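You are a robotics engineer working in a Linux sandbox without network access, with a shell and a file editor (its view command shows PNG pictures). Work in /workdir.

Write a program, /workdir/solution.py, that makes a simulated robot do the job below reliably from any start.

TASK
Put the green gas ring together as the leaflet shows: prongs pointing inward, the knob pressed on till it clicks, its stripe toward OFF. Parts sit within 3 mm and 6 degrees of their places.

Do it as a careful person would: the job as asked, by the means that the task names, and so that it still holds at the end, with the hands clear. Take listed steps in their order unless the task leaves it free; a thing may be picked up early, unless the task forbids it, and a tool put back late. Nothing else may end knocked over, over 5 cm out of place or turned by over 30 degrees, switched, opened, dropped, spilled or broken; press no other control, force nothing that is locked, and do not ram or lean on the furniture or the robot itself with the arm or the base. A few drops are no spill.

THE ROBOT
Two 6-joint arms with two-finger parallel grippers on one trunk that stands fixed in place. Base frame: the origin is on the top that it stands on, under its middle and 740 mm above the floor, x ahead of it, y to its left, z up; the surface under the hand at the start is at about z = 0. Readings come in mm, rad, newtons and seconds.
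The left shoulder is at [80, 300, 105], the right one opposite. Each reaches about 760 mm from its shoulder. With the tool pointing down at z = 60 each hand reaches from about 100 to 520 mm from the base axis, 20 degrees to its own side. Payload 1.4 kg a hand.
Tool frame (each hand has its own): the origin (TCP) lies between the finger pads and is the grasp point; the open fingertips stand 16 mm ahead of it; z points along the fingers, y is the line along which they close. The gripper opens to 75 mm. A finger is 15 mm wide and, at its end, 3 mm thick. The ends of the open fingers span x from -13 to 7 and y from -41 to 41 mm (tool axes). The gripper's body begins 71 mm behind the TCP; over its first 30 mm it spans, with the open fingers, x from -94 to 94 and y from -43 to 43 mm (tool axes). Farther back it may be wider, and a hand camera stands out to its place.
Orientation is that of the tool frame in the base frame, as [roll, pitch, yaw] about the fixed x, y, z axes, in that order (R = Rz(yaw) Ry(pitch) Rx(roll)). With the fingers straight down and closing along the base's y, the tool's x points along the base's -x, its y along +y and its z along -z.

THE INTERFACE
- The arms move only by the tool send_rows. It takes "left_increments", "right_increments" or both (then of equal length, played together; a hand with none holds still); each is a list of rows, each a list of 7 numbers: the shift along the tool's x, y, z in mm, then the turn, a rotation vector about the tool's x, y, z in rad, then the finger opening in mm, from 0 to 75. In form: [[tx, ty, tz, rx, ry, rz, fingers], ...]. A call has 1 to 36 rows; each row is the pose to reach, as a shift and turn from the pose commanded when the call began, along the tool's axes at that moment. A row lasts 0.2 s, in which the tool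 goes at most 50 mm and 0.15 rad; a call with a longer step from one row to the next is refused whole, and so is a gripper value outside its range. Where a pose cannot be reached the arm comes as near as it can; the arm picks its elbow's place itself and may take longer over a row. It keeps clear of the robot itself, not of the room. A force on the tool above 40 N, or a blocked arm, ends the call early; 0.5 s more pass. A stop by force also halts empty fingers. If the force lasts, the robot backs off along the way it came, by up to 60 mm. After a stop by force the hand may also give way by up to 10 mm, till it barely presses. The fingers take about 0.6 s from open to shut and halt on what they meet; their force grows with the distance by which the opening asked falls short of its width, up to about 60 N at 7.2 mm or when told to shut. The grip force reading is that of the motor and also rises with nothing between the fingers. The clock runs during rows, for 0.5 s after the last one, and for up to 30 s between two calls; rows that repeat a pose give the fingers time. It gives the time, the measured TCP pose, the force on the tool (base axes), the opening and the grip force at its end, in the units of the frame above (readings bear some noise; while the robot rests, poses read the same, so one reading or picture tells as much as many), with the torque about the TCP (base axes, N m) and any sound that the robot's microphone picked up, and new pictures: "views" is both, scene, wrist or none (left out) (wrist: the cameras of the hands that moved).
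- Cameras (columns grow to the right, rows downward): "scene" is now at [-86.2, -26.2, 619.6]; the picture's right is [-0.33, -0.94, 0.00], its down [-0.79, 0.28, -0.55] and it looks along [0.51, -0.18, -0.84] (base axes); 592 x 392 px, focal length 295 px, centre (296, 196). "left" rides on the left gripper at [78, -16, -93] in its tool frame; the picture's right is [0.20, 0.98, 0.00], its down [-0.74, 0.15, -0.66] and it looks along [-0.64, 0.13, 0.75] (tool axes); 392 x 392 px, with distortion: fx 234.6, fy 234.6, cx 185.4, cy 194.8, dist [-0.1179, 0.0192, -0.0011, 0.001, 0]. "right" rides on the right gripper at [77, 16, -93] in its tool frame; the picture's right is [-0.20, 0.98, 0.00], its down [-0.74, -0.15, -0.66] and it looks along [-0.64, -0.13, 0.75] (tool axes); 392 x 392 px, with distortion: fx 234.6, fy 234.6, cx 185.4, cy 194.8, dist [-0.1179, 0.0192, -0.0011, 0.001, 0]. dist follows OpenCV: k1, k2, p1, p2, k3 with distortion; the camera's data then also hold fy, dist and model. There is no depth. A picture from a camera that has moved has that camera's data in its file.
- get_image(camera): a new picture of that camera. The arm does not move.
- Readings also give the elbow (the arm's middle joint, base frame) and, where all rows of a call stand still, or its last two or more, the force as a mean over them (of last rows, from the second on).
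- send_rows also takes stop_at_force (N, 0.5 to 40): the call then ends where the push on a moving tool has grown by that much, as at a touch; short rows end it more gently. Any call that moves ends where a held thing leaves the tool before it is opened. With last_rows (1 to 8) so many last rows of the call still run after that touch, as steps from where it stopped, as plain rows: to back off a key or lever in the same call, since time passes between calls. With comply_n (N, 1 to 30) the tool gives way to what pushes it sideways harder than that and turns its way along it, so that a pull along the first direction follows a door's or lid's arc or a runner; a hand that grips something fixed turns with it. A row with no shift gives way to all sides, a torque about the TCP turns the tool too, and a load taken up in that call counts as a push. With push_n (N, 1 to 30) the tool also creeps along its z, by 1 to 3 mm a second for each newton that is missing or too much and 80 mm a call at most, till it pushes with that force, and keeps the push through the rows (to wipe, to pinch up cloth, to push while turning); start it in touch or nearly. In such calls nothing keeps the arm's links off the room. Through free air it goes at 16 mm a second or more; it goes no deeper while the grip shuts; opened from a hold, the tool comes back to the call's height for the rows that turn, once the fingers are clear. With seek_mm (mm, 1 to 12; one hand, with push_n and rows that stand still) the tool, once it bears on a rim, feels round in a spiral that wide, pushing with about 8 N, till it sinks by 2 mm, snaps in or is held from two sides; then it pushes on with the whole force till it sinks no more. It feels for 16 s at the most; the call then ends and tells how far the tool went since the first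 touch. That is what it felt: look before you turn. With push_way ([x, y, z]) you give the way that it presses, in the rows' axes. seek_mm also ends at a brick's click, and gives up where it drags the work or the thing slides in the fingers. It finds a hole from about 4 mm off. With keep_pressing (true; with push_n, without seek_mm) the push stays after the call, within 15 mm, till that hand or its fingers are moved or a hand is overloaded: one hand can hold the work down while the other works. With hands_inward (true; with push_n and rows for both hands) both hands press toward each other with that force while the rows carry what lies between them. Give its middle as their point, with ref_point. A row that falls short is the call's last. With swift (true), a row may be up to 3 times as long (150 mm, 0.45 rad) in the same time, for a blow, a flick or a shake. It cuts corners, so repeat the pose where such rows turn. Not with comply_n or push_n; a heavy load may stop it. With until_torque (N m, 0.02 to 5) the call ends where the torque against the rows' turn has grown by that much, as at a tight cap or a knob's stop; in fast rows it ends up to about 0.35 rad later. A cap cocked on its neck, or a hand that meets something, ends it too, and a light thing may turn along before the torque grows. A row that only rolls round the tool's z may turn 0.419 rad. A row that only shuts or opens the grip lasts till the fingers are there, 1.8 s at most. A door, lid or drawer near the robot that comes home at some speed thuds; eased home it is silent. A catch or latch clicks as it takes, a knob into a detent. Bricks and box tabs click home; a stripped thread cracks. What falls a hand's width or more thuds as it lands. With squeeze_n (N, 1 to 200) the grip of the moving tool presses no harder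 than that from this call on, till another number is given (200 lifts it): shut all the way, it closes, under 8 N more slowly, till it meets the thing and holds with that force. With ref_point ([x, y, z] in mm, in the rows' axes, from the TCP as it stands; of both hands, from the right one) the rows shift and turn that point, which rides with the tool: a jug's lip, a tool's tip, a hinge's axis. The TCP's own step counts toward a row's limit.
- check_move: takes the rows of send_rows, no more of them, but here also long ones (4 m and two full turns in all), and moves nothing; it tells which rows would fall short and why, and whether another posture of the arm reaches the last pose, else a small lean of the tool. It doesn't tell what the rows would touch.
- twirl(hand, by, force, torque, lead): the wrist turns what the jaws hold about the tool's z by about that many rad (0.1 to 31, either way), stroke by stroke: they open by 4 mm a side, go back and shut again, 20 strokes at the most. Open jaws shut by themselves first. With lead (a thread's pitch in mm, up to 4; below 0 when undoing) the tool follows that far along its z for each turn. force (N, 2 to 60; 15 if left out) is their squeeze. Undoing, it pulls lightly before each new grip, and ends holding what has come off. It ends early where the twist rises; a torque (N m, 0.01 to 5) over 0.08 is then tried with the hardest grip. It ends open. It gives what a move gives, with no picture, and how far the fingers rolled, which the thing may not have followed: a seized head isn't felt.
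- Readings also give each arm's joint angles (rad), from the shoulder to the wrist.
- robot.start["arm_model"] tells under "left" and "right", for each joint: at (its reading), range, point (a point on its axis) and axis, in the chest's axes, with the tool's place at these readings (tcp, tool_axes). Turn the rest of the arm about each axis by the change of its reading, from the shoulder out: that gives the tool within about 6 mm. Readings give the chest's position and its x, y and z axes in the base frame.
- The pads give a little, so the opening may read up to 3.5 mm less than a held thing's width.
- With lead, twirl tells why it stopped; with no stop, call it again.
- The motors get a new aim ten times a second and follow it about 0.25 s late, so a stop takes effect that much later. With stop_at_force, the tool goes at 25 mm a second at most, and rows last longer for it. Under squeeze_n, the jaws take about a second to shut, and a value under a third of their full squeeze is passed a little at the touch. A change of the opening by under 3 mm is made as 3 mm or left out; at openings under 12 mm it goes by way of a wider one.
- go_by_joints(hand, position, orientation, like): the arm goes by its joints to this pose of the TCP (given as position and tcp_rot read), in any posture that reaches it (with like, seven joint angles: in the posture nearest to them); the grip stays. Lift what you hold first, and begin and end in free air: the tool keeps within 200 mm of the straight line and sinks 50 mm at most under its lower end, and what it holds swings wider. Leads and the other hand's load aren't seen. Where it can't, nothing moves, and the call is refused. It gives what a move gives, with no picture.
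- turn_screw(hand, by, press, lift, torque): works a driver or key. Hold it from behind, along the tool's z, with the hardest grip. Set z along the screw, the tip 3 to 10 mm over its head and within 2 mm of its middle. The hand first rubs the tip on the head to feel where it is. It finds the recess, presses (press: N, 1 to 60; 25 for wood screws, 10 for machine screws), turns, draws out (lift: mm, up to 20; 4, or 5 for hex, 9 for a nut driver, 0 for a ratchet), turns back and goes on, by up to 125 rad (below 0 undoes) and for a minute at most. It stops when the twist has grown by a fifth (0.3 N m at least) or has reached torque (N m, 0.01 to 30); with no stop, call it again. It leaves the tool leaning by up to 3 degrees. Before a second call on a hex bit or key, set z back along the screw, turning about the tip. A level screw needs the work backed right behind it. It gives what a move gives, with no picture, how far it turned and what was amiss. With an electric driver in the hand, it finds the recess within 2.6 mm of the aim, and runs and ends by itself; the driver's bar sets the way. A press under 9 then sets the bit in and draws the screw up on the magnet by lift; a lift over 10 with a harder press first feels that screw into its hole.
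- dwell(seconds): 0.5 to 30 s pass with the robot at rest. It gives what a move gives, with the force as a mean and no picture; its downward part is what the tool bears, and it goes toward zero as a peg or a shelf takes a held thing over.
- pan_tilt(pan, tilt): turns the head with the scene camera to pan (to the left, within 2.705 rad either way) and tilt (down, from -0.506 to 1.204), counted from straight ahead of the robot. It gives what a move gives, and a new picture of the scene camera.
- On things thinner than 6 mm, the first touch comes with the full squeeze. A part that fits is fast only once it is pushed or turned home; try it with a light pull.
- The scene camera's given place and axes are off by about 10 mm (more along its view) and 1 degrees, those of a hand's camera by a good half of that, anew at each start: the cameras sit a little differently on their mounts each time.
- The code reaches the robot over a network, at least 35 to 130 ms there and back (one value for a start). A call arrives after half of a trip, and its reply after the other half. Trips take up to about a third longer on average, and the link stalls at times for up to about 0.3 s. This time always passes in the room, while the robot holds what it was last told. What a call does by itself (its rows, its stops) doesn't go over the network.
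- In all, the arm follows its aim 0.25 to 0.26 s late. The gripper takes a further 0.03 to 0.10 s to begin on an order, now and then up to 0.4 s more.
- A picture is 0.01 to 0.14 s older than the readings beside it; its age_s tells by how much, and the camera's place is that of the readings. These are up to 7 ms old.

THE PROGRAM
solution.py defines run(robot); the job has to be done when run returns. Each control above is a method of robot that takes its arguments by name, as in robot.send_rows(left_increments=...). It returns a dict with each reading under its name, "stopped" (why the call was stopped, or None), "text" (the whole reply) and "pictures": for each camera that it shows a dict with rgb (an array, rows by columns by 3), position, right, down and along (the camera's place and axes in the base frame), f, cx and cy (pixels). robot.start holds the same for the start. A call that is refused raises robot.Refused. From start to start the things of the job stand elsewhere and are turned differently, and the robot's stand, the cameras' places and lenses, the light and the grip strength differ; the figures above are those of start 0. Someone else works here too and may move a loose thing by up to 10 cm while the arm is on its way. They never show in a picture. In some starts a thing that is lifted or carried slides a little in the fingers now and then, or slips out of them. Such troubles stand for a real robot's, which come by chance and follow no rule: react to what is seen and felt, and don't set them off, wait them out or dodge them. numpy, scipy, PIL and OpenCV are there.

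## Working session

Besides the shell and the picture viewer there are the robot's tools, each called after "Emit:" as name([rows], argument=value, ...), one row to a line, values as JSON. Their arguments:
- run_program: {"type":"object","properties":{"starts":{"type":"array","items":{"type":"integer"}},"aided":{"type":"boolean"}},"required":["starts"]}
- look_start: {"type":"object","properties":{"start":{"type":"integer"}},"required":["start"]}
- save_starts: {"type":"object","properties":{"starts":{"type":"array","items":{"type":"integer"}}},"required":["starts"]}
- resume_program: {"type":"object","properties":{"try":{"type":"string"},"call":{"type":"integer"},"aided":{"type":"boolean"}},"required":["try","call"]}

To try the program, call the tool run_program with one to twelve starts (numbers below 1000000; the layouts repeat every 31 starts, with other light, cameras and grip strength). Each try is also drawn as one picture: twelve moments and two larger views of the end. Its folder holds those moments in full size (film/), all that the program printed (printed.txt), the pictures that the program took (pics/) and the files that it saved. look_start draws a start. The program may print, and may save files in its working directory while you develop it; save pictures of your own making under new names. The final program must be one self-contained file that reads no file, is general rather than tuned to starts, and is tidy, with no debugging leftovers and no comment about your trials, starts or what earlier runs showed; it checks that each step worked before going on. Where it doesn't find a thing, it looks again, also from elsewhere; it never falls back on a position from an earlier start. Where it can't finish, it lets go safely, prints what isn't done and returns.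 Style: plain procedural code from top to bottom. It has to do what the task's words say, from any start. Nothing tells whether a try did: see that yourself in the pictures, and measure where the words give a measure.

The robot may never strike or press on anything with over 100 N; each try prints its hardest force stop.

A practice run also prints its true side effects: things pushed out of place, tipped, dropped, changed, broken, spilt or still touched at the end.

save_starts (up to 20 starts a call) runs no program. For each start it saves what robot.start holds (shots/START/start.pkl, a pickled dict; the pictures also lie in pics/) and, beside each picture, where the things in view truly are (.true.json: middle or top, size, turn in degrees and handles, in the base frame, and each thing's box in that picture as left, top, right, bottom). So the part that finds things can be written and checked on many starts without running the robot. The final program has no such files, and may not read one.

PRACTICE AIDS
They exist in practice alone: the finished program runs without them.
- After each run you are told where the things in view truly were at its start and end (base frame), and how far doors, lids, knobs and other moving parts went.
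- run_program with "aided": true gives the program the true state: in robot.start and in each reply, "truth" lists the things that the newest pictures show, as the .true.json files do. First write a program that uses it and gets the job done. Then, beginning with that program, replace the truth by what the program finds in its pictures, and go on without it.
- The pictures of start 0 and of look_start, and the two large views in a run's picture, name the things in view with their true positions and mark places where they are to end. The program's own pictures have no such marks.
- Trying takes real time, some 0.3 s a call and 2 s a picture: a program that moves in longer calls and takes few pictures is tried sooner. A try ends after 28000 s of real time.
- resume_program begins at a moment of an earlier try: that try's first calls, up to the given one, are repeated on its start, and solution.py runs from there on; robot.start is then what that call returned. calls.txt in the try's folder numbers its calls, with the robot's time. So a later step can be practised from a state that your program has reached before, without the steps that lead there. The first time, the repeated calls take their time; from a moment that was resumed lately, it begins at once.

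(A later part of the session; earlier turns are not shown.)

```bash
cd /workdir; cat src/e_fit.py src/f_belief.py src/g_room.py
```

```text
# ---------------------------------------------------------------------------
# Fitting a shape to a picture
# ---------------------------------------------------------------------------

def project(picture, X):
    """Pixels of points given in the camera's frame."""
    z = np.maximum(X[..., 2], 1.0)
    x, y = X[..., 0] / z, X[..., 1] / z
    if "dist" in picture:
        k1, k2, p1, p2, _ = picture["dist"]
        r2 = np.minimum(x * x + y * y, 2.5)
        k = 1 + k1 * r2 + k2 * r2 * r2
        x, y = x * k + 2 * p1 * x * y + p2 * (r2 + 2 * x * x), y * k + p1 * (r2 + 2 * y * y) + 2 * p2 * x * y
    return np.stack([picture["f"] * x + picture["cx"], picture.get("fy", picture["f"]) * y + picture["cy"]], -1)


def sample(image, uv):
    return cv2.remap(image, uv.astype(np.float32), None, cv2.INTER_LINEAR, borderMode=cv2.BORDER_REPLICATE)


def hidden(X, triangles):
    """Which points lie behind a triangle; both in the camera's frame."""
    a, b, c = triangles.astype(np.float32).transpose(1, 0, 2)
    n = unit(np.cross(b - a, c - a))
    depth = (n * a).sum(1)
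    a, b, c, n, depth = (v[depth < 0] for v in (a, b, c, n, depth))
    X = X.astype(np.float32)
    behind = X @ n.T < depth - 0.25
    for p, q in ((a, b), (b, c), (c, a)):
        behind &= X @ np.cross(p, q).T <= 0
    return behind.any(1)


def in_picture(shot, X):
    """Which points (camera frame) fall on free pixels."""
    height, width = shot["free"].shape
    u, v = np.moveaxis(project(shot, X).round().astype(int), -1, 0)
    inside = (X[..., 2] > 30) & (norm(X[..., :2]) < 1.5 * X[..., 2]) & (u > 2) & (v > 2) & (u < width - 3) & (v < height - 3)
    return inside & shot["free"][v.clip(0, height - 1), u.clip(0, width - 1)]


def visible_edges(shot, shape, T, blockers=(), cropped=True):
    """The edge points of a shape at T (camera frame) that show, with their contrast's sign (0: either)."""
    E = shape["edges"]
    X = apply(T, E[:, :3])
    ray = unit(X) @ T[:3, :3]
    left, right = -(E[:, 6:9] * ray).sum(1), -(E[:, 9:12] * ray).sum(1)
    sharp = (E[:, 6:9] * E[:, 9:12]).sum(1) < 0.85
    outline = (left > 0) != (right > 0)
    crease = (left > 0) & (right > 0) & (sharp | (E[:, 12] != E[:, 13]))
    sign = np.where(outline & (E[:, 12] == E[:, 13]), np.sign(left) * E[:, 12], E[:, 12] - E[:, 13])
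    if shape.get("plain"):
        crease &= sign != 0
    index = np.flatnonzero(outline | crease)
    if cropped:
        index = index[in_picture(shot, X[index])]
    index = index[~hidden(X[index], np.concatenate([apply(T, shape["triangles"]), *blockers]))]
    scale = norm(np.cross(E[index, 3:6], ray[index])) * shot["f"] / norm(X[index])
    return {"index": index, "points": E[index, :3], "along": E[index, 3:6], "sign": np.sign(sign[index]),
            "weight": E[index, 14] * np.minimum(scale, 1.5)}


def widened(mask, pixels):
    return cv2.dilate(mask, cv2.getStructuringElement(cv2.MORPH_ELLIPSE, (2 * pixels + 1,) * 2)) > 0


def covered(shot, shape, T, pixels=3):
    """The pixels on and next to a shape at T (camera frame)."""
    mask = np.zeros(shot["rgb"].shape[:2], np.uint8)
    X = apply(T, shape["triangles"])
    for triangle in project(shot, X[(X[..., 2] > 10).all(1)]).round().astype(np.int32):
        cv2.fillConvexPoly(mask, triangle, 1)
    return widened(mask, pixels)


def lined(shot, shape, T, blockers):
    """The pixels next to a shape's edges."""
    mask = np.zeros(shot["rgb"].shape[:2], np.uint8)
    u, v = project(shot, apply(T, visible_edges(shot, shape, T, blockers)["points"])).round().astype(int).T
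    mask[v, u] = 1
    return widened(mask, 3)


def edge_geometry(shot, edges, T):
    """Pixels of the edge points, the unit vectors to their left, and how the pixels move with a twist of T."""
    X = apply(T, edges["points"])
    uv = project(shot, X)
    by_shift = np.stack([(project(shot, X + 0.01 * T[:3, k]) - uv) / 0.01 for k in range(3)], -1)
    by_turn = np.cross(edges["points"][:, None, :], by_shift)
    along = unit((by_shift @ edges["along"][:, :, None])[..., 0])
    return uv, np.c_[along[:, 1], -along[:, 0]], np.concatenate([by_shift, by_turn], -1)


def brightness(shot, shape, blur):
    key = (shape["mix"], blur)
    if key not in shot:
        grey = shot["rgb"].astype(np.float32) @ np.float32(shape["mix"])
        shot[key] = cv2.GaussianBlur(grey, (0, 0), blur)
    return shot[key]


def match_edges(shot, shape, edges, T, reach):
    """For each edge point: how far to its left the picture's edge lies, how clear that is, and the Jacobian."""
    uv, normal, J = edge_geometry(shot, edges, T)
    steps = np.arange(-reach - 1.25, reach + 1.3, 0.5)
    across = uv[:, None] + steps[:, None] * normal[:, None]
    aside = 0.8 * normal[:, None, ::-1] * [1, -1]
    grey = brightness(shot, shape, 0.6)
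    profile = sum(sample(grey, across + k * aside) for k in (-1, 0, 1)) / 3
    slope = (profile[:, 3:] - profile[:, :-3]) / 1.5
    steps = (steps[3:] + steps[:-3]) / 2
    slope = np.where(edges["sign"][:, None] == 0, np.abs(slope), slope * edges["sign"][:, None])
    before, middle, after = slope[:, :-2], slope[:, 1:-1], slope[:, 2:]
    peak = (middle >= before) & (middle > after) & (middle > 0)
    clear = np.where(peak, middle ** 2 / (middle ** 2 + 16), 0)
    merit = clear * np.abs(middle) ** 0.25 * np.exp(-0.5 * (steps[1:-1] / (0.7 * reach)) ** 2)
    best = np.arange(len(uv)), merit.argmax(1)
    fine = 0.25 * (after[best] - before[best]) / np.maximum(2 * middle[best] - before[best] - after[best], 1e-6)
    return steps[1:-1][best[1]] + np.clip(fine, -0.25, 0.25), clear[best], (normal[:, :, None] * J).sum(1)


def refine(shot, shape, edges, T, guess, prior, reaches):
    """Gauss-Newton on the edges. Gives the pose, the picture's information on it, and the share of edges found."""
    for reach in reaches:
        offset, clear, J = match_edges(shot, shape, edges, T, reach)
        known, step = twist_to(T, guess), np.zeros(6)
        for _ in range(4):
            miss = offset - J @ step
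            agree = clear / (1 + (miss / (0.4 * reach)) ** 2) ** 2
            weighted = J.T * (agree * edges["weight"])
            information = weighted @ J
            step = np.linalg.solve(information + prior, weighted @ offset + prior @ known)
        T = nudge(T, step)
    found = clear * np.exp(-0.5 * (miss / 0.7) ** 2)
    return T, information, found @ edges["weight"] / edges["weight"].sum()


def some_edges(edges, count):
    """That many of the edge points, spread by their weight."""
    total = np.cumsum(edges["weight"])
    index = np.searchsorted(total, (np.arange(count) + 0.5) / count * total[-1])
    return {key: value[index] for key, value in edges.items()}


def agreement(shot, shape, blur, uv, normal, sign):
    """For each row of pixels uv: how well the blurred picture has edges there that run as expected, from -1 to 1."""
    key = (shape["mix"], blur, "slopes")
    if key not in shot:
        grey = brightness(shot, shape, blur)
        slopes = np.dstack([cv2.Sobel(grey, -1, 1, 0), cv2.Sobel(grey, -1, 0, 1)]) / 8
        shot[key] = slopes / (norm(slopes)[..., None] + 3.5 / blur) * shot["free"][..., None]
    met = cv2.remap(shot[key], uv.astype(np.float32), None, cv2.INTER_LINEAR)
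    met = met[..., 0] * normal[:, 0].astype(np.float32) + met[..., 1] * normal[:, 1].astype(np.float32)
    return np.where(sign == 0, met * met, met * np.abs(met) * sign.astype(np.float32)).mean(1)


def likely_twists(shot, shape, edges, T, covariance, count):
    """Tries many poses round T on a blurred picture and gives the best unlike ones."""
    rng, edges = np.random.default_rng(0), some_edges(edges, 240)
    uv, normal, J = edge_geometry(shot, edges, T)
    root = np.linalg.cholesky(covariance)
    _, sizes, modes = np.linalg.svd((normal[:, :, None] * J).sum(1) @ root / np.sqrt(len(uv)), full_matrices=False)
    root = root @ modes.T
    to_pixels = (J @ root).reshape(-1, 6).T

    def score(draws, blur):
        pixels = uv + (draws @ to_pixels).reshape(len(draws), -1, 2)
        return agreement(shot, shape, blur, pixels, normal, edges["sign"]) - 0.002 * (draws ** 2).sum(1)

    draws = rng.normal(size=(int(np.clip(np.prod(1 + 1.5 * sizes), 200, 12000)), 6)) * 1.2 * (sizes > 0.4)
    draws[0] = 0
    for blur, keep, jitter in ((1.8, 60, 1.2), (1.4, 30, 0.7), (1.0, 30, 0.4)):
        draws = draws[np.argsort(-score(draws, blur))[:keep]]
        trials = draws[:, None] + rng.normal(size=(len(draws), 24, 6)) * np.minimum(jitter / sizes, 0.4)
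        trials[:, 0] = draws
        draws = trials[np.arange(len(draws)), score(trials.reshape(-1, 6), blur).reshape(-1, 24).argmax(1)]
    chosen = []
    for draw in draws[np.argsort(-score(draws, 1.0))]:
        if all(norm((draw - taken) * sizes) > 1.2 for taken in chosen):
            chosen.append(draw)
    return [root @ draw for draw in chosen[:count]]


def locate(shot, shape, guess, covariance, blockers=(), tries=5):
    """Finds a shape near a guessed pose (camera frame). None if too little of it would show."""
    shot, edges = dict(shot), visible_edges(shot, shape, guess, blockers)
    if edges["weight"].sum() < 8:
        return None
    prior, best = np.linalg.inv(covariance), None
    for twist in likely_twists(shot, shape, edges, guess, covariance, tries):
        T = nudge(guess, twist)
        for reaches in ((3, 2), (2, 1.5, 1.5)):
            edges = visible_edges(shot, shape, T, blockers)
            if edges["weight"].sum() < 8:
                break
            T, information, share = refine(shot, shape, edges, T, guess, prior, reaches)
        else:
            off = twist_to(guess, T)
            merit = share - 0.003 * off @ prior @ off
            if best is None or merit > best["merit"]:
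                best = {"pose": T, "information": information, "share": share, "merit": merit,
                        "amount": edges["weight"].sum()}
    return best


def grid_round(centre, radius, step):
    line = np.arange(-(radius // step), radius // step + 1) * step
    offsets = np.stack(np.meshgrid(line, line), -1).reshape(-1, 2)
    return level(centre[:2] + offsets[norm(offsets) <= radius], 0)


def scan(shot, shape, centre, radius, yaws, step):
    """Tries a shape all over the table within a radius. Gives (agreement, pose) for the best places, apart from each other."""
    shot, view, size = dict(shot), inv(shot["camera"]), min(np.ptp(shape["triangles"].reshape(-1, 3), axis=0)[:2])
    shape = dict(shape, edges=np.random.default_rng(0).permutation(shape["edges"])[:max(900, len(shape["edges"]) // 3)])
    places = grid_round(centre, radius, step)
    places = places[in_picture(dict(shot, free=np.ones_like(shot["free"])), apply(view, places + 10 * UP))]
    cells = (places[:, :2] // (0.33 * shot["camera"][2, 3])) @ [1, 1000]
    found = []
    for cell in np.unique(cells):
        members = places[cells == cell]
        middle = members.mean(0)
        shifts = ((members - middle) @ view[:3, :3].T).astype(np.float32)
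        blur = max(0.8, round(1.2 * step * shot["f"] / norm(apply(view, middle))) / 2)
        for yaw in yaws:
            T = view @ pose(middle, rz(yaw))
            edges = some_edges(visible_edges(shot, shape, T, cropped=False), 80)
            uv = project(shot, apply(T, edges["points"]).astype(np.float32) + shifts[:, None])
            score = agreement(shot, shape, blur, uv, edge_geometry(shot, edges, T)[1], edges["sign"])
            found += [(score[i], members[i], yaw) for i in np.argsort(-score)[:12]]
    best = []
    for score, place, yaw in sorted(found, key=lambda f: -f[0]):
        if len(best) < 4 and all(norm(place - T[:3, 3]) > 0.6 * size for _, T in best):
            best.append((score, pose(place, rz(yaw))))
    return best


# ---------------------------------------------------------------------------
# What the pictures have taught: one Kalman filter for the joints' offsets, the cameras'
# mounts, and the poses of the stove and of the loose thing that is being looked at
# ---------------------------------------------------------------------------

OFFSETS = {"left": slice(0, 6), "right": slice(12, 18)}
MOUNT = {"left": slice(6, 12), "right": slice(18, 24)}
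SLOT = {"stove": slice(24, 30), "loose": slice(30, 36)}
DRAWN_MOUNT = {hand: pose([77.6, -16 * s, -93.4], rz(-11.71 * DEG * s) @ ry(-41.03 * DEG) @ rz(np.pi / 2))
               for hand, s in SIDE.items()}
PICTURE_NOISE = spread(1.2, 1.0, 1.1, 0.28, 0.28, 0.28)

belief = {}


def begin_belief():
    arm = np.r_[np.array([1.3, 0.5, 0.5, 1.6, 1.6, 3.0]) * DEG, 3.5, 3.5, 6, [0.35 * DEG] * 3]
    belief.update(mean=np.zeros(36), covariance=np.diag(np.r_[arm, arm, np.ones(12)] ** 2))


def on_table(mm, degrees):
    return spread(mm, mm, 0.01, 0.001, 0.001, degrees)


def suppose(slot, T, covariance):
    """Forgets where a thing was and takes it to be about at T."""
    rows, P = SLOT[slot], belief["covariance"]
    belief["mean"][rows], belief[slot] = np.r_[T[:3, 3], 0, 0, 0], T[:3, :3]
    P[rows], P[:, rows] = 0, 0
    P[rows, rows] = covariance


def flat(x, y, yaw=0.0):
    return pose([x, y, 0], rz(yaw))


def place_of(slot, mean=None):
    state = (belief["mean"] if mean is None else mean)[SLOT[slot]]
    return pose(state[:3], rot(state[3:]) @ belief[slot])


def mount(hand, mean=None):
    return nudge(DRAWN_MOUNT[hand], (belief["mean"] if mean is None else mean)[MOUNT[hand]])


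def true_tool(hand, q, mean=None):
    return forward(hand, q + (belief["mean"] if mean is None else mean)[OFFSETS[hand]])


def joints_for(hand, T):
    """The readings at which the tool truly is at T."""
    return inverse(hand, T) - belief["mean"][OFFSETS[hand]]


def camera_of(shot, mean=None):
    return true_tool(shot["hand"], shot["joints"], mean) @ mount(shot["hand"], mean)


def sight(shot, shape, expected, noise, enough):
    """Fits a shape whose pose in the camera's frame is expected(mean), give or take the noise, and learns from it."""
    mean, P = belief["mean"], belief["covariance"]
    guess = expected(mean)
    H = np.array([twist_to(guess, expected(mean + 1e-4 * e)) / 1e-4 for e in np.eye(len(mean))]).T
    C = H @ P @ H.T + noise
    fit = locate(shot, shape, guess, C)
    if fit is None or fit["merit"] < enough:
        return None
    belief["mean"] = mean + P @ H.T @ np.linalg.solve(C, twist_to(guess, fit["pose"]))
    gain = fit["information"] @ np.linalg.inv(np.eye(6) + C @ fit["information"])
    P = P - P @ H.T @ gain @ H @ P
    belief["covariance"] = (P + P.T) / 2
    return fit


def sight_fingers(shot):
    return sight(dict(shot, free=above_gripper()), fingers_shape(shot["opening"]),
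                 lambda mean: inv(mount(shot["hand"], mean)), spread(0.2, 0.2, 0.2, 0.05, 0.05, 0.05), 0.45)


def sight_standing(shot, slot, shape, enough):
    """Fits a thing that is at rest in the room."""
    def expected(mean):
        return inv(camera_of(shot, mean)) @ place_of(slot, mean)

    A = adjoint(inv(expected(belief["mean"])))
    return sight(shot, shape, expected, A @ PICTURE_NOISE @ A.T, enough)


def above_gripper():
    free = np.ones((392, 392), bool)
    free[292:] = False
    return free


def beside_fingers(shot):
    """The pixels of a hand's picture that the gripper leaves free."""
    return above_gripper() & ~covered(shot, fingers_shape(shot["opening"]), inv(mount(shot["hand"])))


# ---------------------------------------------------------------------------
# What the arms must keep clear of: boxes by name
# ---------------------------------------------------------------------------

obstacles, room = {}, {}


def box(T, low, high):
    return inv(T @ pose(np.add(low, high) / 2)), np.subtract(high, low) / 2


def bounds(shape):
    corners = shape["triangles"].reshape(-1, 3)
    return corners.min(0), corners.max(0)


def begin_room():
    obstacles.clear()
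    room.clear()
    room["kit"] = []
    obstacles["table"] = box(np.eye(4), [-2000, -2000, -100], [2000, 2000, 0])
    obstacles["mast"] = box(pose([-30, 0, 0]), [-90, -50, 0], [50, 50, 700])
    for hand in SIDE:
        obstacles[hand] = box(flat(*foot(hand)[:2]), [-36, -40, 0], [36, 40, 140])


def leaning_box(T, right, left):
    """A leaflet and its stand, from the pose of its lower edge."""
    return box(T @ pose(R=ry(LEAFLET_LEAN)), [0, right, -50], [130, left, 297])


def fence(frame, back, right, left):
    """Puts up the wall, and keeps the arms high beside the kit, where other things and their leaflets stand."""
    obstacles["wall"] = box(frame, [back + 150, -3000, 0], [back + 900, 3000, 1500])
    for side, edge in (("right side", right), ("left side", left)):
        s = np.sign(edge)
        for layer, start, height in (("low", 45, 55), ("tall", 150, 140)):
            obstacles[side, layer] = box(frame @ pose([0, edge + s * (start + 500), 0]), [-900, -500, 0], [900, 500, height])
        sheet = leaning_box(frame @ pose([50, s * (max(abs(edge) + 30, 430) + 230), 0]), -230, 230)
        obstacles.pop((side, "leaflet"), None)
        if gaps(np.array([foot(hand) for hand in SIDE]), 150, [sheet])[0] > 0:
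            obstacles[side, "leaflet"] = sheet


def gripper_balls(hand, opening):
    """The gripper's body, the camera on its stalk and the fingers but for their tips, as rows of x, y, z and radius."""
    balls = [(x, y, z, 2) for x in np.linspace(-92, 10, 5) for y in np.linspace(-43, 43, 5) for z in (-73, -101)]
    balls += [(85, -18 * SIDE[hand], -103, 22), (45, -12 * SIDE[hand], -130, 20), (-CRANK, 0, -125, 45)]
    for z, front, back, outer, _ in FINGER[:3]:
        for s in (-1, 1):
            balls += [(front, s * (opening / 2 + outer), z, 0), ((front + back) / 2, s * (opening + outer) / 2, z, 2),
                      (back, s * (opening / 2 + 3), z, 2)]
    return np.array(balls)


def tip_balls(opening):
    return np.array([(0, s * (opening / 2 + 1), 12, 5) for s in (-1, 1)])


def shape_balls(shape, T):
    points = apply(T, shape["edges"][::max(1, len(shape["edges"]) // 60), :3])
    return np.c_[points, np.zeros(len(points))]


def gaps(points, radii, boxes):
    """How far the nearest of these balls is from each box."""
    frames, halves = np.array([b[0] for b in boxes]), np.array([b[1] for b in boxes])
    outside = np.abs(points @ frames[:, :3, :3].transpose(0, 2, 1) + frames[:, None, :3, 3]) - halves[:, None]
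    return (norm(np.maximum(outside, 0)) + np.minimum(outside.max(2), 0) - radii).min(1)


def arm_gaps(hand, q, balls, boxes):
    """The gaps of the forearm, the wrist and of balls that ride with the tool, at these readings."""
    (_, elbow, wrist, roller), T = links(hand, q + belief["mean"][OFFSETS[hand]])
    points = np.vstack([apply(T, balls[:, :3]), np.linspace(elbow, wrist, 5), roller])
    return gaps(points, np.r_[balls[:, 3], [45] * 6], boxes)


def fold_gap(hand, q, opening):
    """How far the gripper is from where the robot would stop it for its own upper arm and pedestal."""
    (shoulder, elbow, _, _), T = links(hand, q)
    balls = np.array([(82, -19 * SIDE[hand], -119, 39), (-43, 0, -156, 54), (-26, 0, -80, 66)]
                     + [(x, s * (opening / 2 + y), z, r) for s in (-1, 1)
                        for x, y, z, r in ((1, 16, -60, 36), (-43, -10, -63, 62), (-1, 1, -6, 35))])
    points, along = apply(T, balls[:, :3]), unit(elbow - shoulder)
    nearest = shoulder + np.clip((points - shoulder) @ along, 0, UPPER_ARM)[:, None] * along
    return min((norm(points - nearest) - balls[:, 3]).min() - 22, gaps(points, balls[:, 3], PEDESTAL[hand]).min())


PEDESTAL = {hand: [box(flat(*foot(hand)[:2]), [-x, -y, 0], [x, y, z]) for x, y, z in ((14, 80, 54), (17, 17, 135))]
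            for hand in SIDE}
```

```bash
cd /workdir; cat src/h_move.py src/j_plan.py
```

```text
# ---------------------------------------------------------------------------
# Moving
# ---------------------------------------------------------------------------

PARKED = -1.15

now = {}


class Setback(Exception):
    """A step did not go as it should."""


class Lost(Setback):
    """A thing is not where it was."""

    def __init__(self, name):
        super().__init__(f"lost sight of the {name}")
        self.name = name


def reading(hand, name):
    return now["reading"][f"{hand}_{name}"]


def measured(hand):
    return pose(reading(hand, "position"), Rotation.from_euler("xyz", reading(hand, "tcp_rot")).as_matrix())


def joints(hand):
    return inverse(hand, measured(hand))


def tool(hand):
    return true_tool(hand, joints(hand))


def aim_for(hand, T):
    """The reading at which the tool truly is at T."""
    return forward(hand, joints_for(hand, T))


def take_aim(hand):
    """Makes the commanded pose a known one: that where the tool is."""
    now["aim"][hand] = measured(hand)
    now["reading"] = now["robot"].go_by_joints(hand=hand, position=list(map(float, reading(hand, "position"))),
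                                               orientation=list(map(float, reading(hand, "tcp_rot"))))


def rows_to(hand, aims):
    rows, last = [], np.zeros(3)
    for T in aims:
        twist = twist_to(now["aim"][hand], T)
        last = min(twist[3:], twist[3:] - 2 * np.pi * unit(twist[3:]), key=lambda turn: norm(turn - last))
        rows.append([*map(float, twist[:3]), *map(float, last), now["opening"][hand]])
    return {f"{hand}_increments": rows}


def in_reach(hand, aims):
    """Asks the robot whether it can go through these poses without meeting itself."""
    some = [aims[int(i)] for i in np.linspace(0, len(aims) - 1, min(len(aims), 36)).round()]
    try:
        now["why"] = now["robot"].check_move(**rows_to(hand, some))["text"]
        return "every row is in reach" in now["why"]
    except now["robot"].Refused as e:
        now["why"] = str(e)
        return False


def send(hand, aims, **options):
    """Plays poses as rows. Gives the reason if the robot stopped early."""
    while aims:
        count = next((i for i, T in enumerate(aims[:36]) if norm(twist_to(now["aim"][hand], T)[3:]) > 2), 36)
        part, aims = aims[:count], aims[count:]
        now["reading"] = now["robot"].send_rows(**rows_to(hand, part), **options)
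        now["aim"][hand] = part[-1]
        stopped = now["reading"]["stopped"]
        if stopped or "push_n" in options or "out of reach" in now["reading"]["text"]:
            take_aim(hand)
            return stopped
    return None


def move(hand, aims, **options):
    stopped = send(hand, aims, **options)
    if stopped:
        raise Setback(f"the {hand} arm was stopped: {stopped}")


def line(A, B, mm=12.0):
    twist = twist_to(A, B)
    count = int(max(norm(twist[:3]) / mm, norm(twist[3:]) / 0.08)) + 1
    return [nudge(A, twist * (i + 1) / count) for i in range(count)]


def set_fingers(hand, opening):
    now["opening"][hand] = float(opening)
    move(hand, [now["aim"][hand]] * 4)


def joint_steps(hand, postures, mm=30.0):
    """Postures along straight lines in joint space, near enough together to be rows."""
    steps = [postures[0]]
    for a, b in zip(postures, postures[1:]):
        tools = [forward(hand, q) for q in np.linspace(a, b, 7)]
        twists = np.array([twist_to(A, B) for A, B in zip(tools, tools[1:])])
        count = int(6 * max(norm(twists[:, :3]).max() / mm, norm(twists[:, 3:]).max() / 0.125)) + 1
        steps += list(np.linspace(a, b, count + 1)[1:])
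    return steps


def raised(hand, q, mm):
    """The tool that much higher: straight up, or swung up from the shoulder where the wrist cannot follow."""
    T = forward(hand, q)
    higher = inverse(hand, pose(mm * UP) @ T)
    return higher if leeway(higher) > 0.03 else q - np.array([0, mm / max(norm((T[:3, 3] - foot(hand))[:2]), 200), 0, 0, 0, 0])


def high_posture(turn, roll=0.0):
    return np.array([turn, -0.1, 1.6, 1.3, np.pi / 2, roll])


def folded_posture(turn, roll=0.0):
    return np.array([turn, -0.6, 1.97, 1.5, np.pi / 2, roll])


def travel_boxes():
    """The obstacles and the layer in which loose things lie."""
    return [*obstacles.values(), box(np.eye(4), [-2000, -2000, -100], [2000, 2000, 45])]


def span(hand):
    return max(reading(hand, "gripper_width"), now["opening"][hand])


def carried_balls(hand):
    balls = [gripper_balls(hand, span(hand)), tip_balls(span(hand))]
    if hand in now["held"]:
        balls.append(shape_balls(now["held"][hand]["shape"], now["held"][hand]["pose"]))
    return np.vstack(balls)


def ways(hand, goal):
    """Ways to a posture that keep 20 mm from everything, or gain that gap as they leave their ends; short ones first."""
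    start, balls, boxes = inverse(hand, now["aim"][hand]), carried_balls(hand), travel_boxes()

    def detours(q):
        up = raised(hand, q, 40)
        return [[], [up], [raised(hand, q, 90)], [up, high_posture(q[0], q[5])], [up, high_posture(0.6 * q[0], q[5])],
                [raised(hand, q, 60), high_posture(q[0])], [up, folded_posture(q[0])], [folded_posture(q[0])]]

    candidates = [[start, *out, *back[::-1], goal] for out in detours(start) for back in detours(goal)]
    for postures in sorted(candidates, key=lambda c: (np.abs(np.diff(c, axis=0)) @ [1, 1, 1, 0.5, 0.5, 0.3]).sum()):
        if any(leeway(q) < 0.01 for q in postures[1:]):
            continue
        steps = joint_steps(hand, postures)
        aims = [forward(hand, q) for q in steps]
        gone = np.r_[0, np.cumsum(norm(np.diff([T[:3, 3] for T in aims], axis=0)))][:, None]
        found = np.array([np.r_[arm_gaps(hand, q, balls, boxes), fold_gap(hand, q, span(hand)) + 20] for q in steps])
        if (found + 2 > np.minimum(20, np.minimum(found[0] + 0.15 * gone, found[-1] + 0.15 * (gone[-1] - gone)))).all():
            yield aims[1:]


def can_stand(hand, *poses):
    """Asks the robot whether the tool could come down through these poses."""
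    postures = [joints_for(hand, T) for T in poses]
    start = inverse(hand, now["aim"][hand])
    steps = joint_steps(hand, [start, high_posture(start[0], start[5]), high_posture(postures[0][0], postures[0][5]), *postures])
    return in_reach(hand, [forward(hand, q) for q in steps])


def travel(hand, goal, then=()):
    """Goes to a posture, if there is a way and the poses that are to follow are in reach too."""
    for aims, _ in zip(ways(hand, goal), range(3)):
        if in_reach(hand, aims) and (not then or in_reach(hand, aims[::3] + aims[-1:] + list(then))):
            move(hand, line(now["aim"][hand], aims[0], 15)[:-1] + aims + aims[-1:])
            return True
    return False


def park(hand, turn=PARKED):
    """Folds the arm away; as it is turned by default, it hides the least from the head."""
    goal = folded_posture(turn)
    return np.abs(inverse(hand, now["aim"][hand]) - goal).max() < 0.03 or travel(hand, goal)


def lift(hand):
    q = inverse(hand, now["aim"][hand])
    aims = [forward(hand, p) for p in joint_steps(hand, [q, raised(hand, q, 15), raised(hand, q, 35)], 5)[1:]]
    if in_reach(hand, aims):
        move(hand, aims)


def snap(hand):
    shot = dict(now["robot"].get_image(camera=hand)["pictures"][hand], hand=hand, joints=joints(hand),
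                opening=reading(hand, "gripper_width"))
    return dict(shot, free=beside_fingers(shot))


def without_load(shot):
    """The same picture with the pixels of the held part left out."""
    held = now["held"].get(shot["hand"])
    if held is None:
        return shot
    return dict(shot, free=shot["free"] & ~covered(shot, held["shape"], inv(mount(shot["hand"])) @ held["pose"]))


def viewpoints(hand, point, distance, seed=0):
    """Postures from which the hand's camera has a point in its clear upper half, good ones first."""
    rng, ray = np.random.default_rng(seed), unit(np.array([0, -0.33, 1]))
    balls, boxes, rated = carried_balls(hand), travel_boxes(), []
    for _ in range(400):
        lean, far = rng.uniform(-0.5, 0.5), distance * rng.uniform(0.9, 1.6)
        R = rot([*rng.normal(0, 0.15, 2), 0]) @ rz(rng.uniform(-np.pi, np.pi)) @ ry(lean) @ DOWN
        q = joints_for(hand, pose(point - R @ apply(mount(hand), far * ray), R))
        glare = max(0.5 - np.arccos(-UP @ R @ mount(hand)[:3, :3] @ ray), 0)
        if leeway(q) > 0.06 and arm_gaps(hand, q, balls, boxes)[:-1].min() > 25 and fold_gap(hand, q, span(hand)) > 10:
            rated.append((far / distance + 0.5 * max(-lean, 0) + glare, q))
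    return [q for _, q in sorted(rated, key=lambda r: r[0])]


# ---------------------------------------------------------------------------
# The kit, and the choice of hand, grip and halfway stops
# ---------------------------------------------------------------------------

PRONG_THICKNESS = 6
TILTS = (0, 8, 16, 23, 29, 34, 39, -10, -19, -27, -34)


def grips(tips, width, opening, turns=(0,), tilts=TILTS, x=0, cost=0, frame=np.eye(4)):
    """Tool poses in a part's frame: the fingertips that high, the tool tilted about the line along which they close."""
    return [dict(pose=frame @ pose([x, 0, tips + 6 * np.cos(tilt) + 7 * abs(np.sin(tilt))], rz(turn) @ ry(-tilt) @ DOWN)
                 @ pose([0, 0, -10]), width=width, opening=opening, cost=cost + 3 * tilt ** 2)
            for turn in np.multiply(turns, DEG) for tilt in np.multiply(tilts, DEG)]


def kind(shape, grips, clear, entry, seats, round=True):
    """clear: the rise that frees the open fingers; entry: how deep the part goes into its seat."""
    return dict(shape=shape, grips=grips, clear=clear, entry=entry, seats=seats, round=round)


KINDS = {
    "dish": kind(dish_shape(), grips(0, 3, 26, (0, 180), frame=pose([0, 60.6, 6], rx(-14 * DEG))), 24, 17,
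                 [pose([0, 0, 56.8])]),
    "head": kind(head_shape(), grips(11.5, 54, 74) + grips(11.5, 54, 64, cost=1), 28, 12.5, [pose([0, 0, 61.5])]),
    "ring": kind(ring_shape(), grips(3, 54, 74) + grips(3, 54, 64, cost=1), 22, 6, [pose([0, 0, 86.5])]),
    "cap": kind(cap_shape(), grips(6.5, 57, 75) + grips(6.5, 57, 66, cost=1), 21, 6.7, [pose([0, 0, 93.7])]),
    "prong": kind(prong_shape(), grips(46, PRONG_THICKNESS, 24, (0, 180), TILTS + (46, 53), x=1)
                  + grips(50, 62, 75, (90, -90), x=20.1, cost=12), 30, 14,
                  [T @ pose([0, 0, 56.5], rz(np.pi)) for T in SOCKETS], False),
    "knob": kind(knob_shape(), grips(11, 10.6, 32, (0, 180)) + grips(14, 10.6, 32, (0, 180), (45, 49))
                 + grips(1.5, 34.4, 52, range(0, 360, 20), TILTS + (44,), cost=2.5), 30, 8.5, [pose([SPINDLE_X, 0, 59.5])], False),
}
BASES = {"stove": stove_shape(), "rack": rack_shape(), "leaflet": leaflet_shape()}

PRONGS = [f"prong {k}" for k in range(4)]
ORDER = ["dish", "head", "ring", "cap", *PRONGS, "knob"]

things = {}


def note(name, T, on=None):
    """Records where a thing is: T is in the frame of the stove or rack that it is on, else in the base frame."""
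    things[name] = dict(pose=T, on=on)
    now["last place"][name] = where(name)[:3, 3] * [1, 1, 0]
    for each in [name] + [n for n in things if things[n]["on"] == name]:
        low, high = bounds(shape_of(each))
        pad = [0, 5, 0] if each.startswith("prong") else 0
        obstacles[each] = box(where(each), low - pad, high + pad)


def forget(name):
    things.pop(name, None)
    obstacles.pop(name, None)


def kind_of(name):
    return KINDS[name.split()[0]]


def shape_of(name):
    return BASES[name] if name in BASES else kind_of(name)["shape"]


def radius_of(name):
    return bounds(shape_of(name))[1][1]


def in_room(site):
    return where(site["on"]) @ site["pose"] if site["on"] else site["pose"]


def where(name):
    return in_room(things[name])


def on_stove(name):
    return name in things and things[name]["on"] == "stove"


def seated(name):
    return on_stove(name)


def loaded(base, but=None):
    """The shape of the stove or rack with all that is on it."""
    return joined([BASES[base]] + [moved(shape_of(n), t["pose"]) for n, t in things.items() if t["on"] == base and n != but],
                  mix=BASES[base]["mix"])


def rise_at(name, site):
    return max(kind_of(name)["clear"], kind_of(name)["entry"] + 10 if site["on"] else 0)


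def stances(hand, name, site, grips, caution=1.0):
    """For each grip, the (cost, turn of the part) pairs with which the hand can take or leave a part at a site."""
    T, rise = in_room(site), pose(rise_at(name, site) * UP)
    boxes = [b for n, b in obstacles.items() if n != name]
    beside = [b for n, b in obstacles.items() if n not in (name, "table", site["on"])
              and not (site["on"] and n in things and things[n]["on"] == site["on"])]
    turns = np.arange(0, 360, 12) * DEG if kind_of(name)["round"] else [0.0]
    if name == "dish" and site["on"]:
        turns = [turn for turn in turns if abs(wrap(4 * turn)) < 100 * DEG]
    result, least = [], 0.005 + 0.007 * caution
    for grip in grips:
        balls, tips = gripper_balls(hand, grip["opening"]), tip_balls(grip["opening"])
        result.append([])
        for turn in turns:
            hold = T @ pose(R=rz(turn)) @ grip["pose"]
            q = joints_for(hand, hold)
            if leeway(q) < least or leeway(above := joints_for(hand, rise @ hold)) < least:
                continue
            fold = min(fold_gap(hand, q, grip["opening"]), fold_gap(hand, above, grip["opening"])) + 9 - 6 * caution
            gap = min(arm_gaps(hand, q, balls, boxes).min(), gaps(apply(hold, tips[:, :3]), tips[:, 3], beside).min())
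            if gap > 1 + 3 * caution and fold > 1:
                strain = 0.04 / min(leeway(q), leeway(above))
                result[-1].append((1.5 * strain + strain ** 3 + 8 / gap + 20 / fold + 0.05 * q[5] ** 2, turn))
        result[-1].sort()
    return result


def grip_cost(hand, grip):
    return 5 + grip["cost"] + 2 * sum(h == hand and g is grip for h, g in now["failed grips"])


def legs(name, source, target):
    """The ways to carry a part between two sites, each given by its stances for both hands; cheap ones first."""
    found = [dict(cost=cost + leaves[0][0] + grip_cost(hand, grip), hand=hand, grip=grip, turn=turn, last_turn=leaves[0][1])
             for hand in SIDE for grip, takes, leaves in zip(kind_of(name)["grips"], source[hand], target[hand])
             if leaves for cost, turn in takes]
    return sorted(found, key=lambda leg: leg["cost"])


def all_stances(name, site):
    return {hand: stances(hand, name, site, kind_of(name)["grips"]) for hand in SIDE}


def leg_costs(name, options):
    """What the cheapest leg costs between each two sites, which are given by their stances."""
    best = np.array([[found[0][0] if found else np.inf for hand in SIDE for found in option[hand]] for option in options])
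    return (best[:, None] + best + [grip_cost(hand, grip) for hand in SIDE for grip in kind_of(name)["grips"]]).min(2)


def halfway_sites(name, goal):
    """Bare places among the kit where a part can be set down, to be taken again with another hand or grip."""
    boxes = [b for n, b in obstacles.items() if n not in (name, "table")] + [PEDESTAL[hand][0] for hand in SIDE]
    bare = cv2.convexHull(np.vstack(room["kit"])[:, :2].astype(np.float32))
    middle = (where(name)[:3, 3] + in_room(goal)[:3, 3]) / 2
    chosen = []
    for p in sorted(grid_round(middle, 450, 30) + 10 * UP, key=lambda p: norm(p - middle)):
        if (len(chosen) < 8 and all(norm(p - c) > 80 for c in chosen) and gaps(p[None], radius_of(name) + 30, boxes).min() > 0
                and cv2.pointPolygonTest(bare, tuple(p[:2]), True) > radius_of(name)):
            chosen.append(p)
    yaws = [0] if kind_of(name)["round"] else np.arange(0, 360, 60) * DEG
    return [dict(pose=flat(p[0], p[1], yaw), on=None) for p in chosen for yaw in yaws]


def plan_part(name):
    """The part, the next site on its way to its seat, and the legs that lead there."""
    sites = [things[name], dict(pose=kind_of(name)["seats"][0], on="stove")]
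    options = [all_stances(name, site) for site in sites]
    if leg_costs(name, options)[0, 1] > 13:
        sites += halfway_sites(name, sites[1])
        options += [all_stances(name, site) for site in sites[2:]]
    costs, toward = dijkstra(leg_costs(name, options), indices=1, return_predecessors=True)
    if np.isinf(costs[0]):
        raise Setback(f"the {name} is out of reach")
    return name, sites[toward[0]], legs(name, options[0], options[toward[0]])


def plan_prong():
    """The same for the prongs, which may stop at any free slot or socket; the socket that is hardest to serve comes first."""
    standing = [name for name in PRONGS if name in obstacles]
    seats = [dict(pose=T, on="stove") for T in KINDS["prong"]["seats"]]
    slots = [dict(pose=T, on="rack") for T in SLOTS if "rack" in things]
    free = [site for site in seats + slots if all(norm((in_room(site) - where(n))[:3, 3]) > 20 for n in standing)]
    options = [all_stances(name, things[name]) for name in standing] + [all_stances("prong", site) for site in free]
    waiting = [i for i, name in enumerate(standing) if not seated(name)]
    steps = leg_costs("prong", options)
    steps[:, [i for i, name in enumerate(standing) if seated(name)]] -= 3
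    costs, before, _ = dijkstra(steps, indices=waiting, return_predecessors=True, min_only=True)
    ends = [i for i, site in enumerate(free, len(standing)) if site["on"] == "stove" and costs[i] < np.inf]
    if not ends:
        raise Setback("the prongs are out of reach")
    end = max(ends, key=lambda i: costs[i])
    while before[end] >= len(standing):
        end = before[end]
    return standing[before[end]], free[end - len(standing)], legs("prong", options[before[end]], options[end])
```

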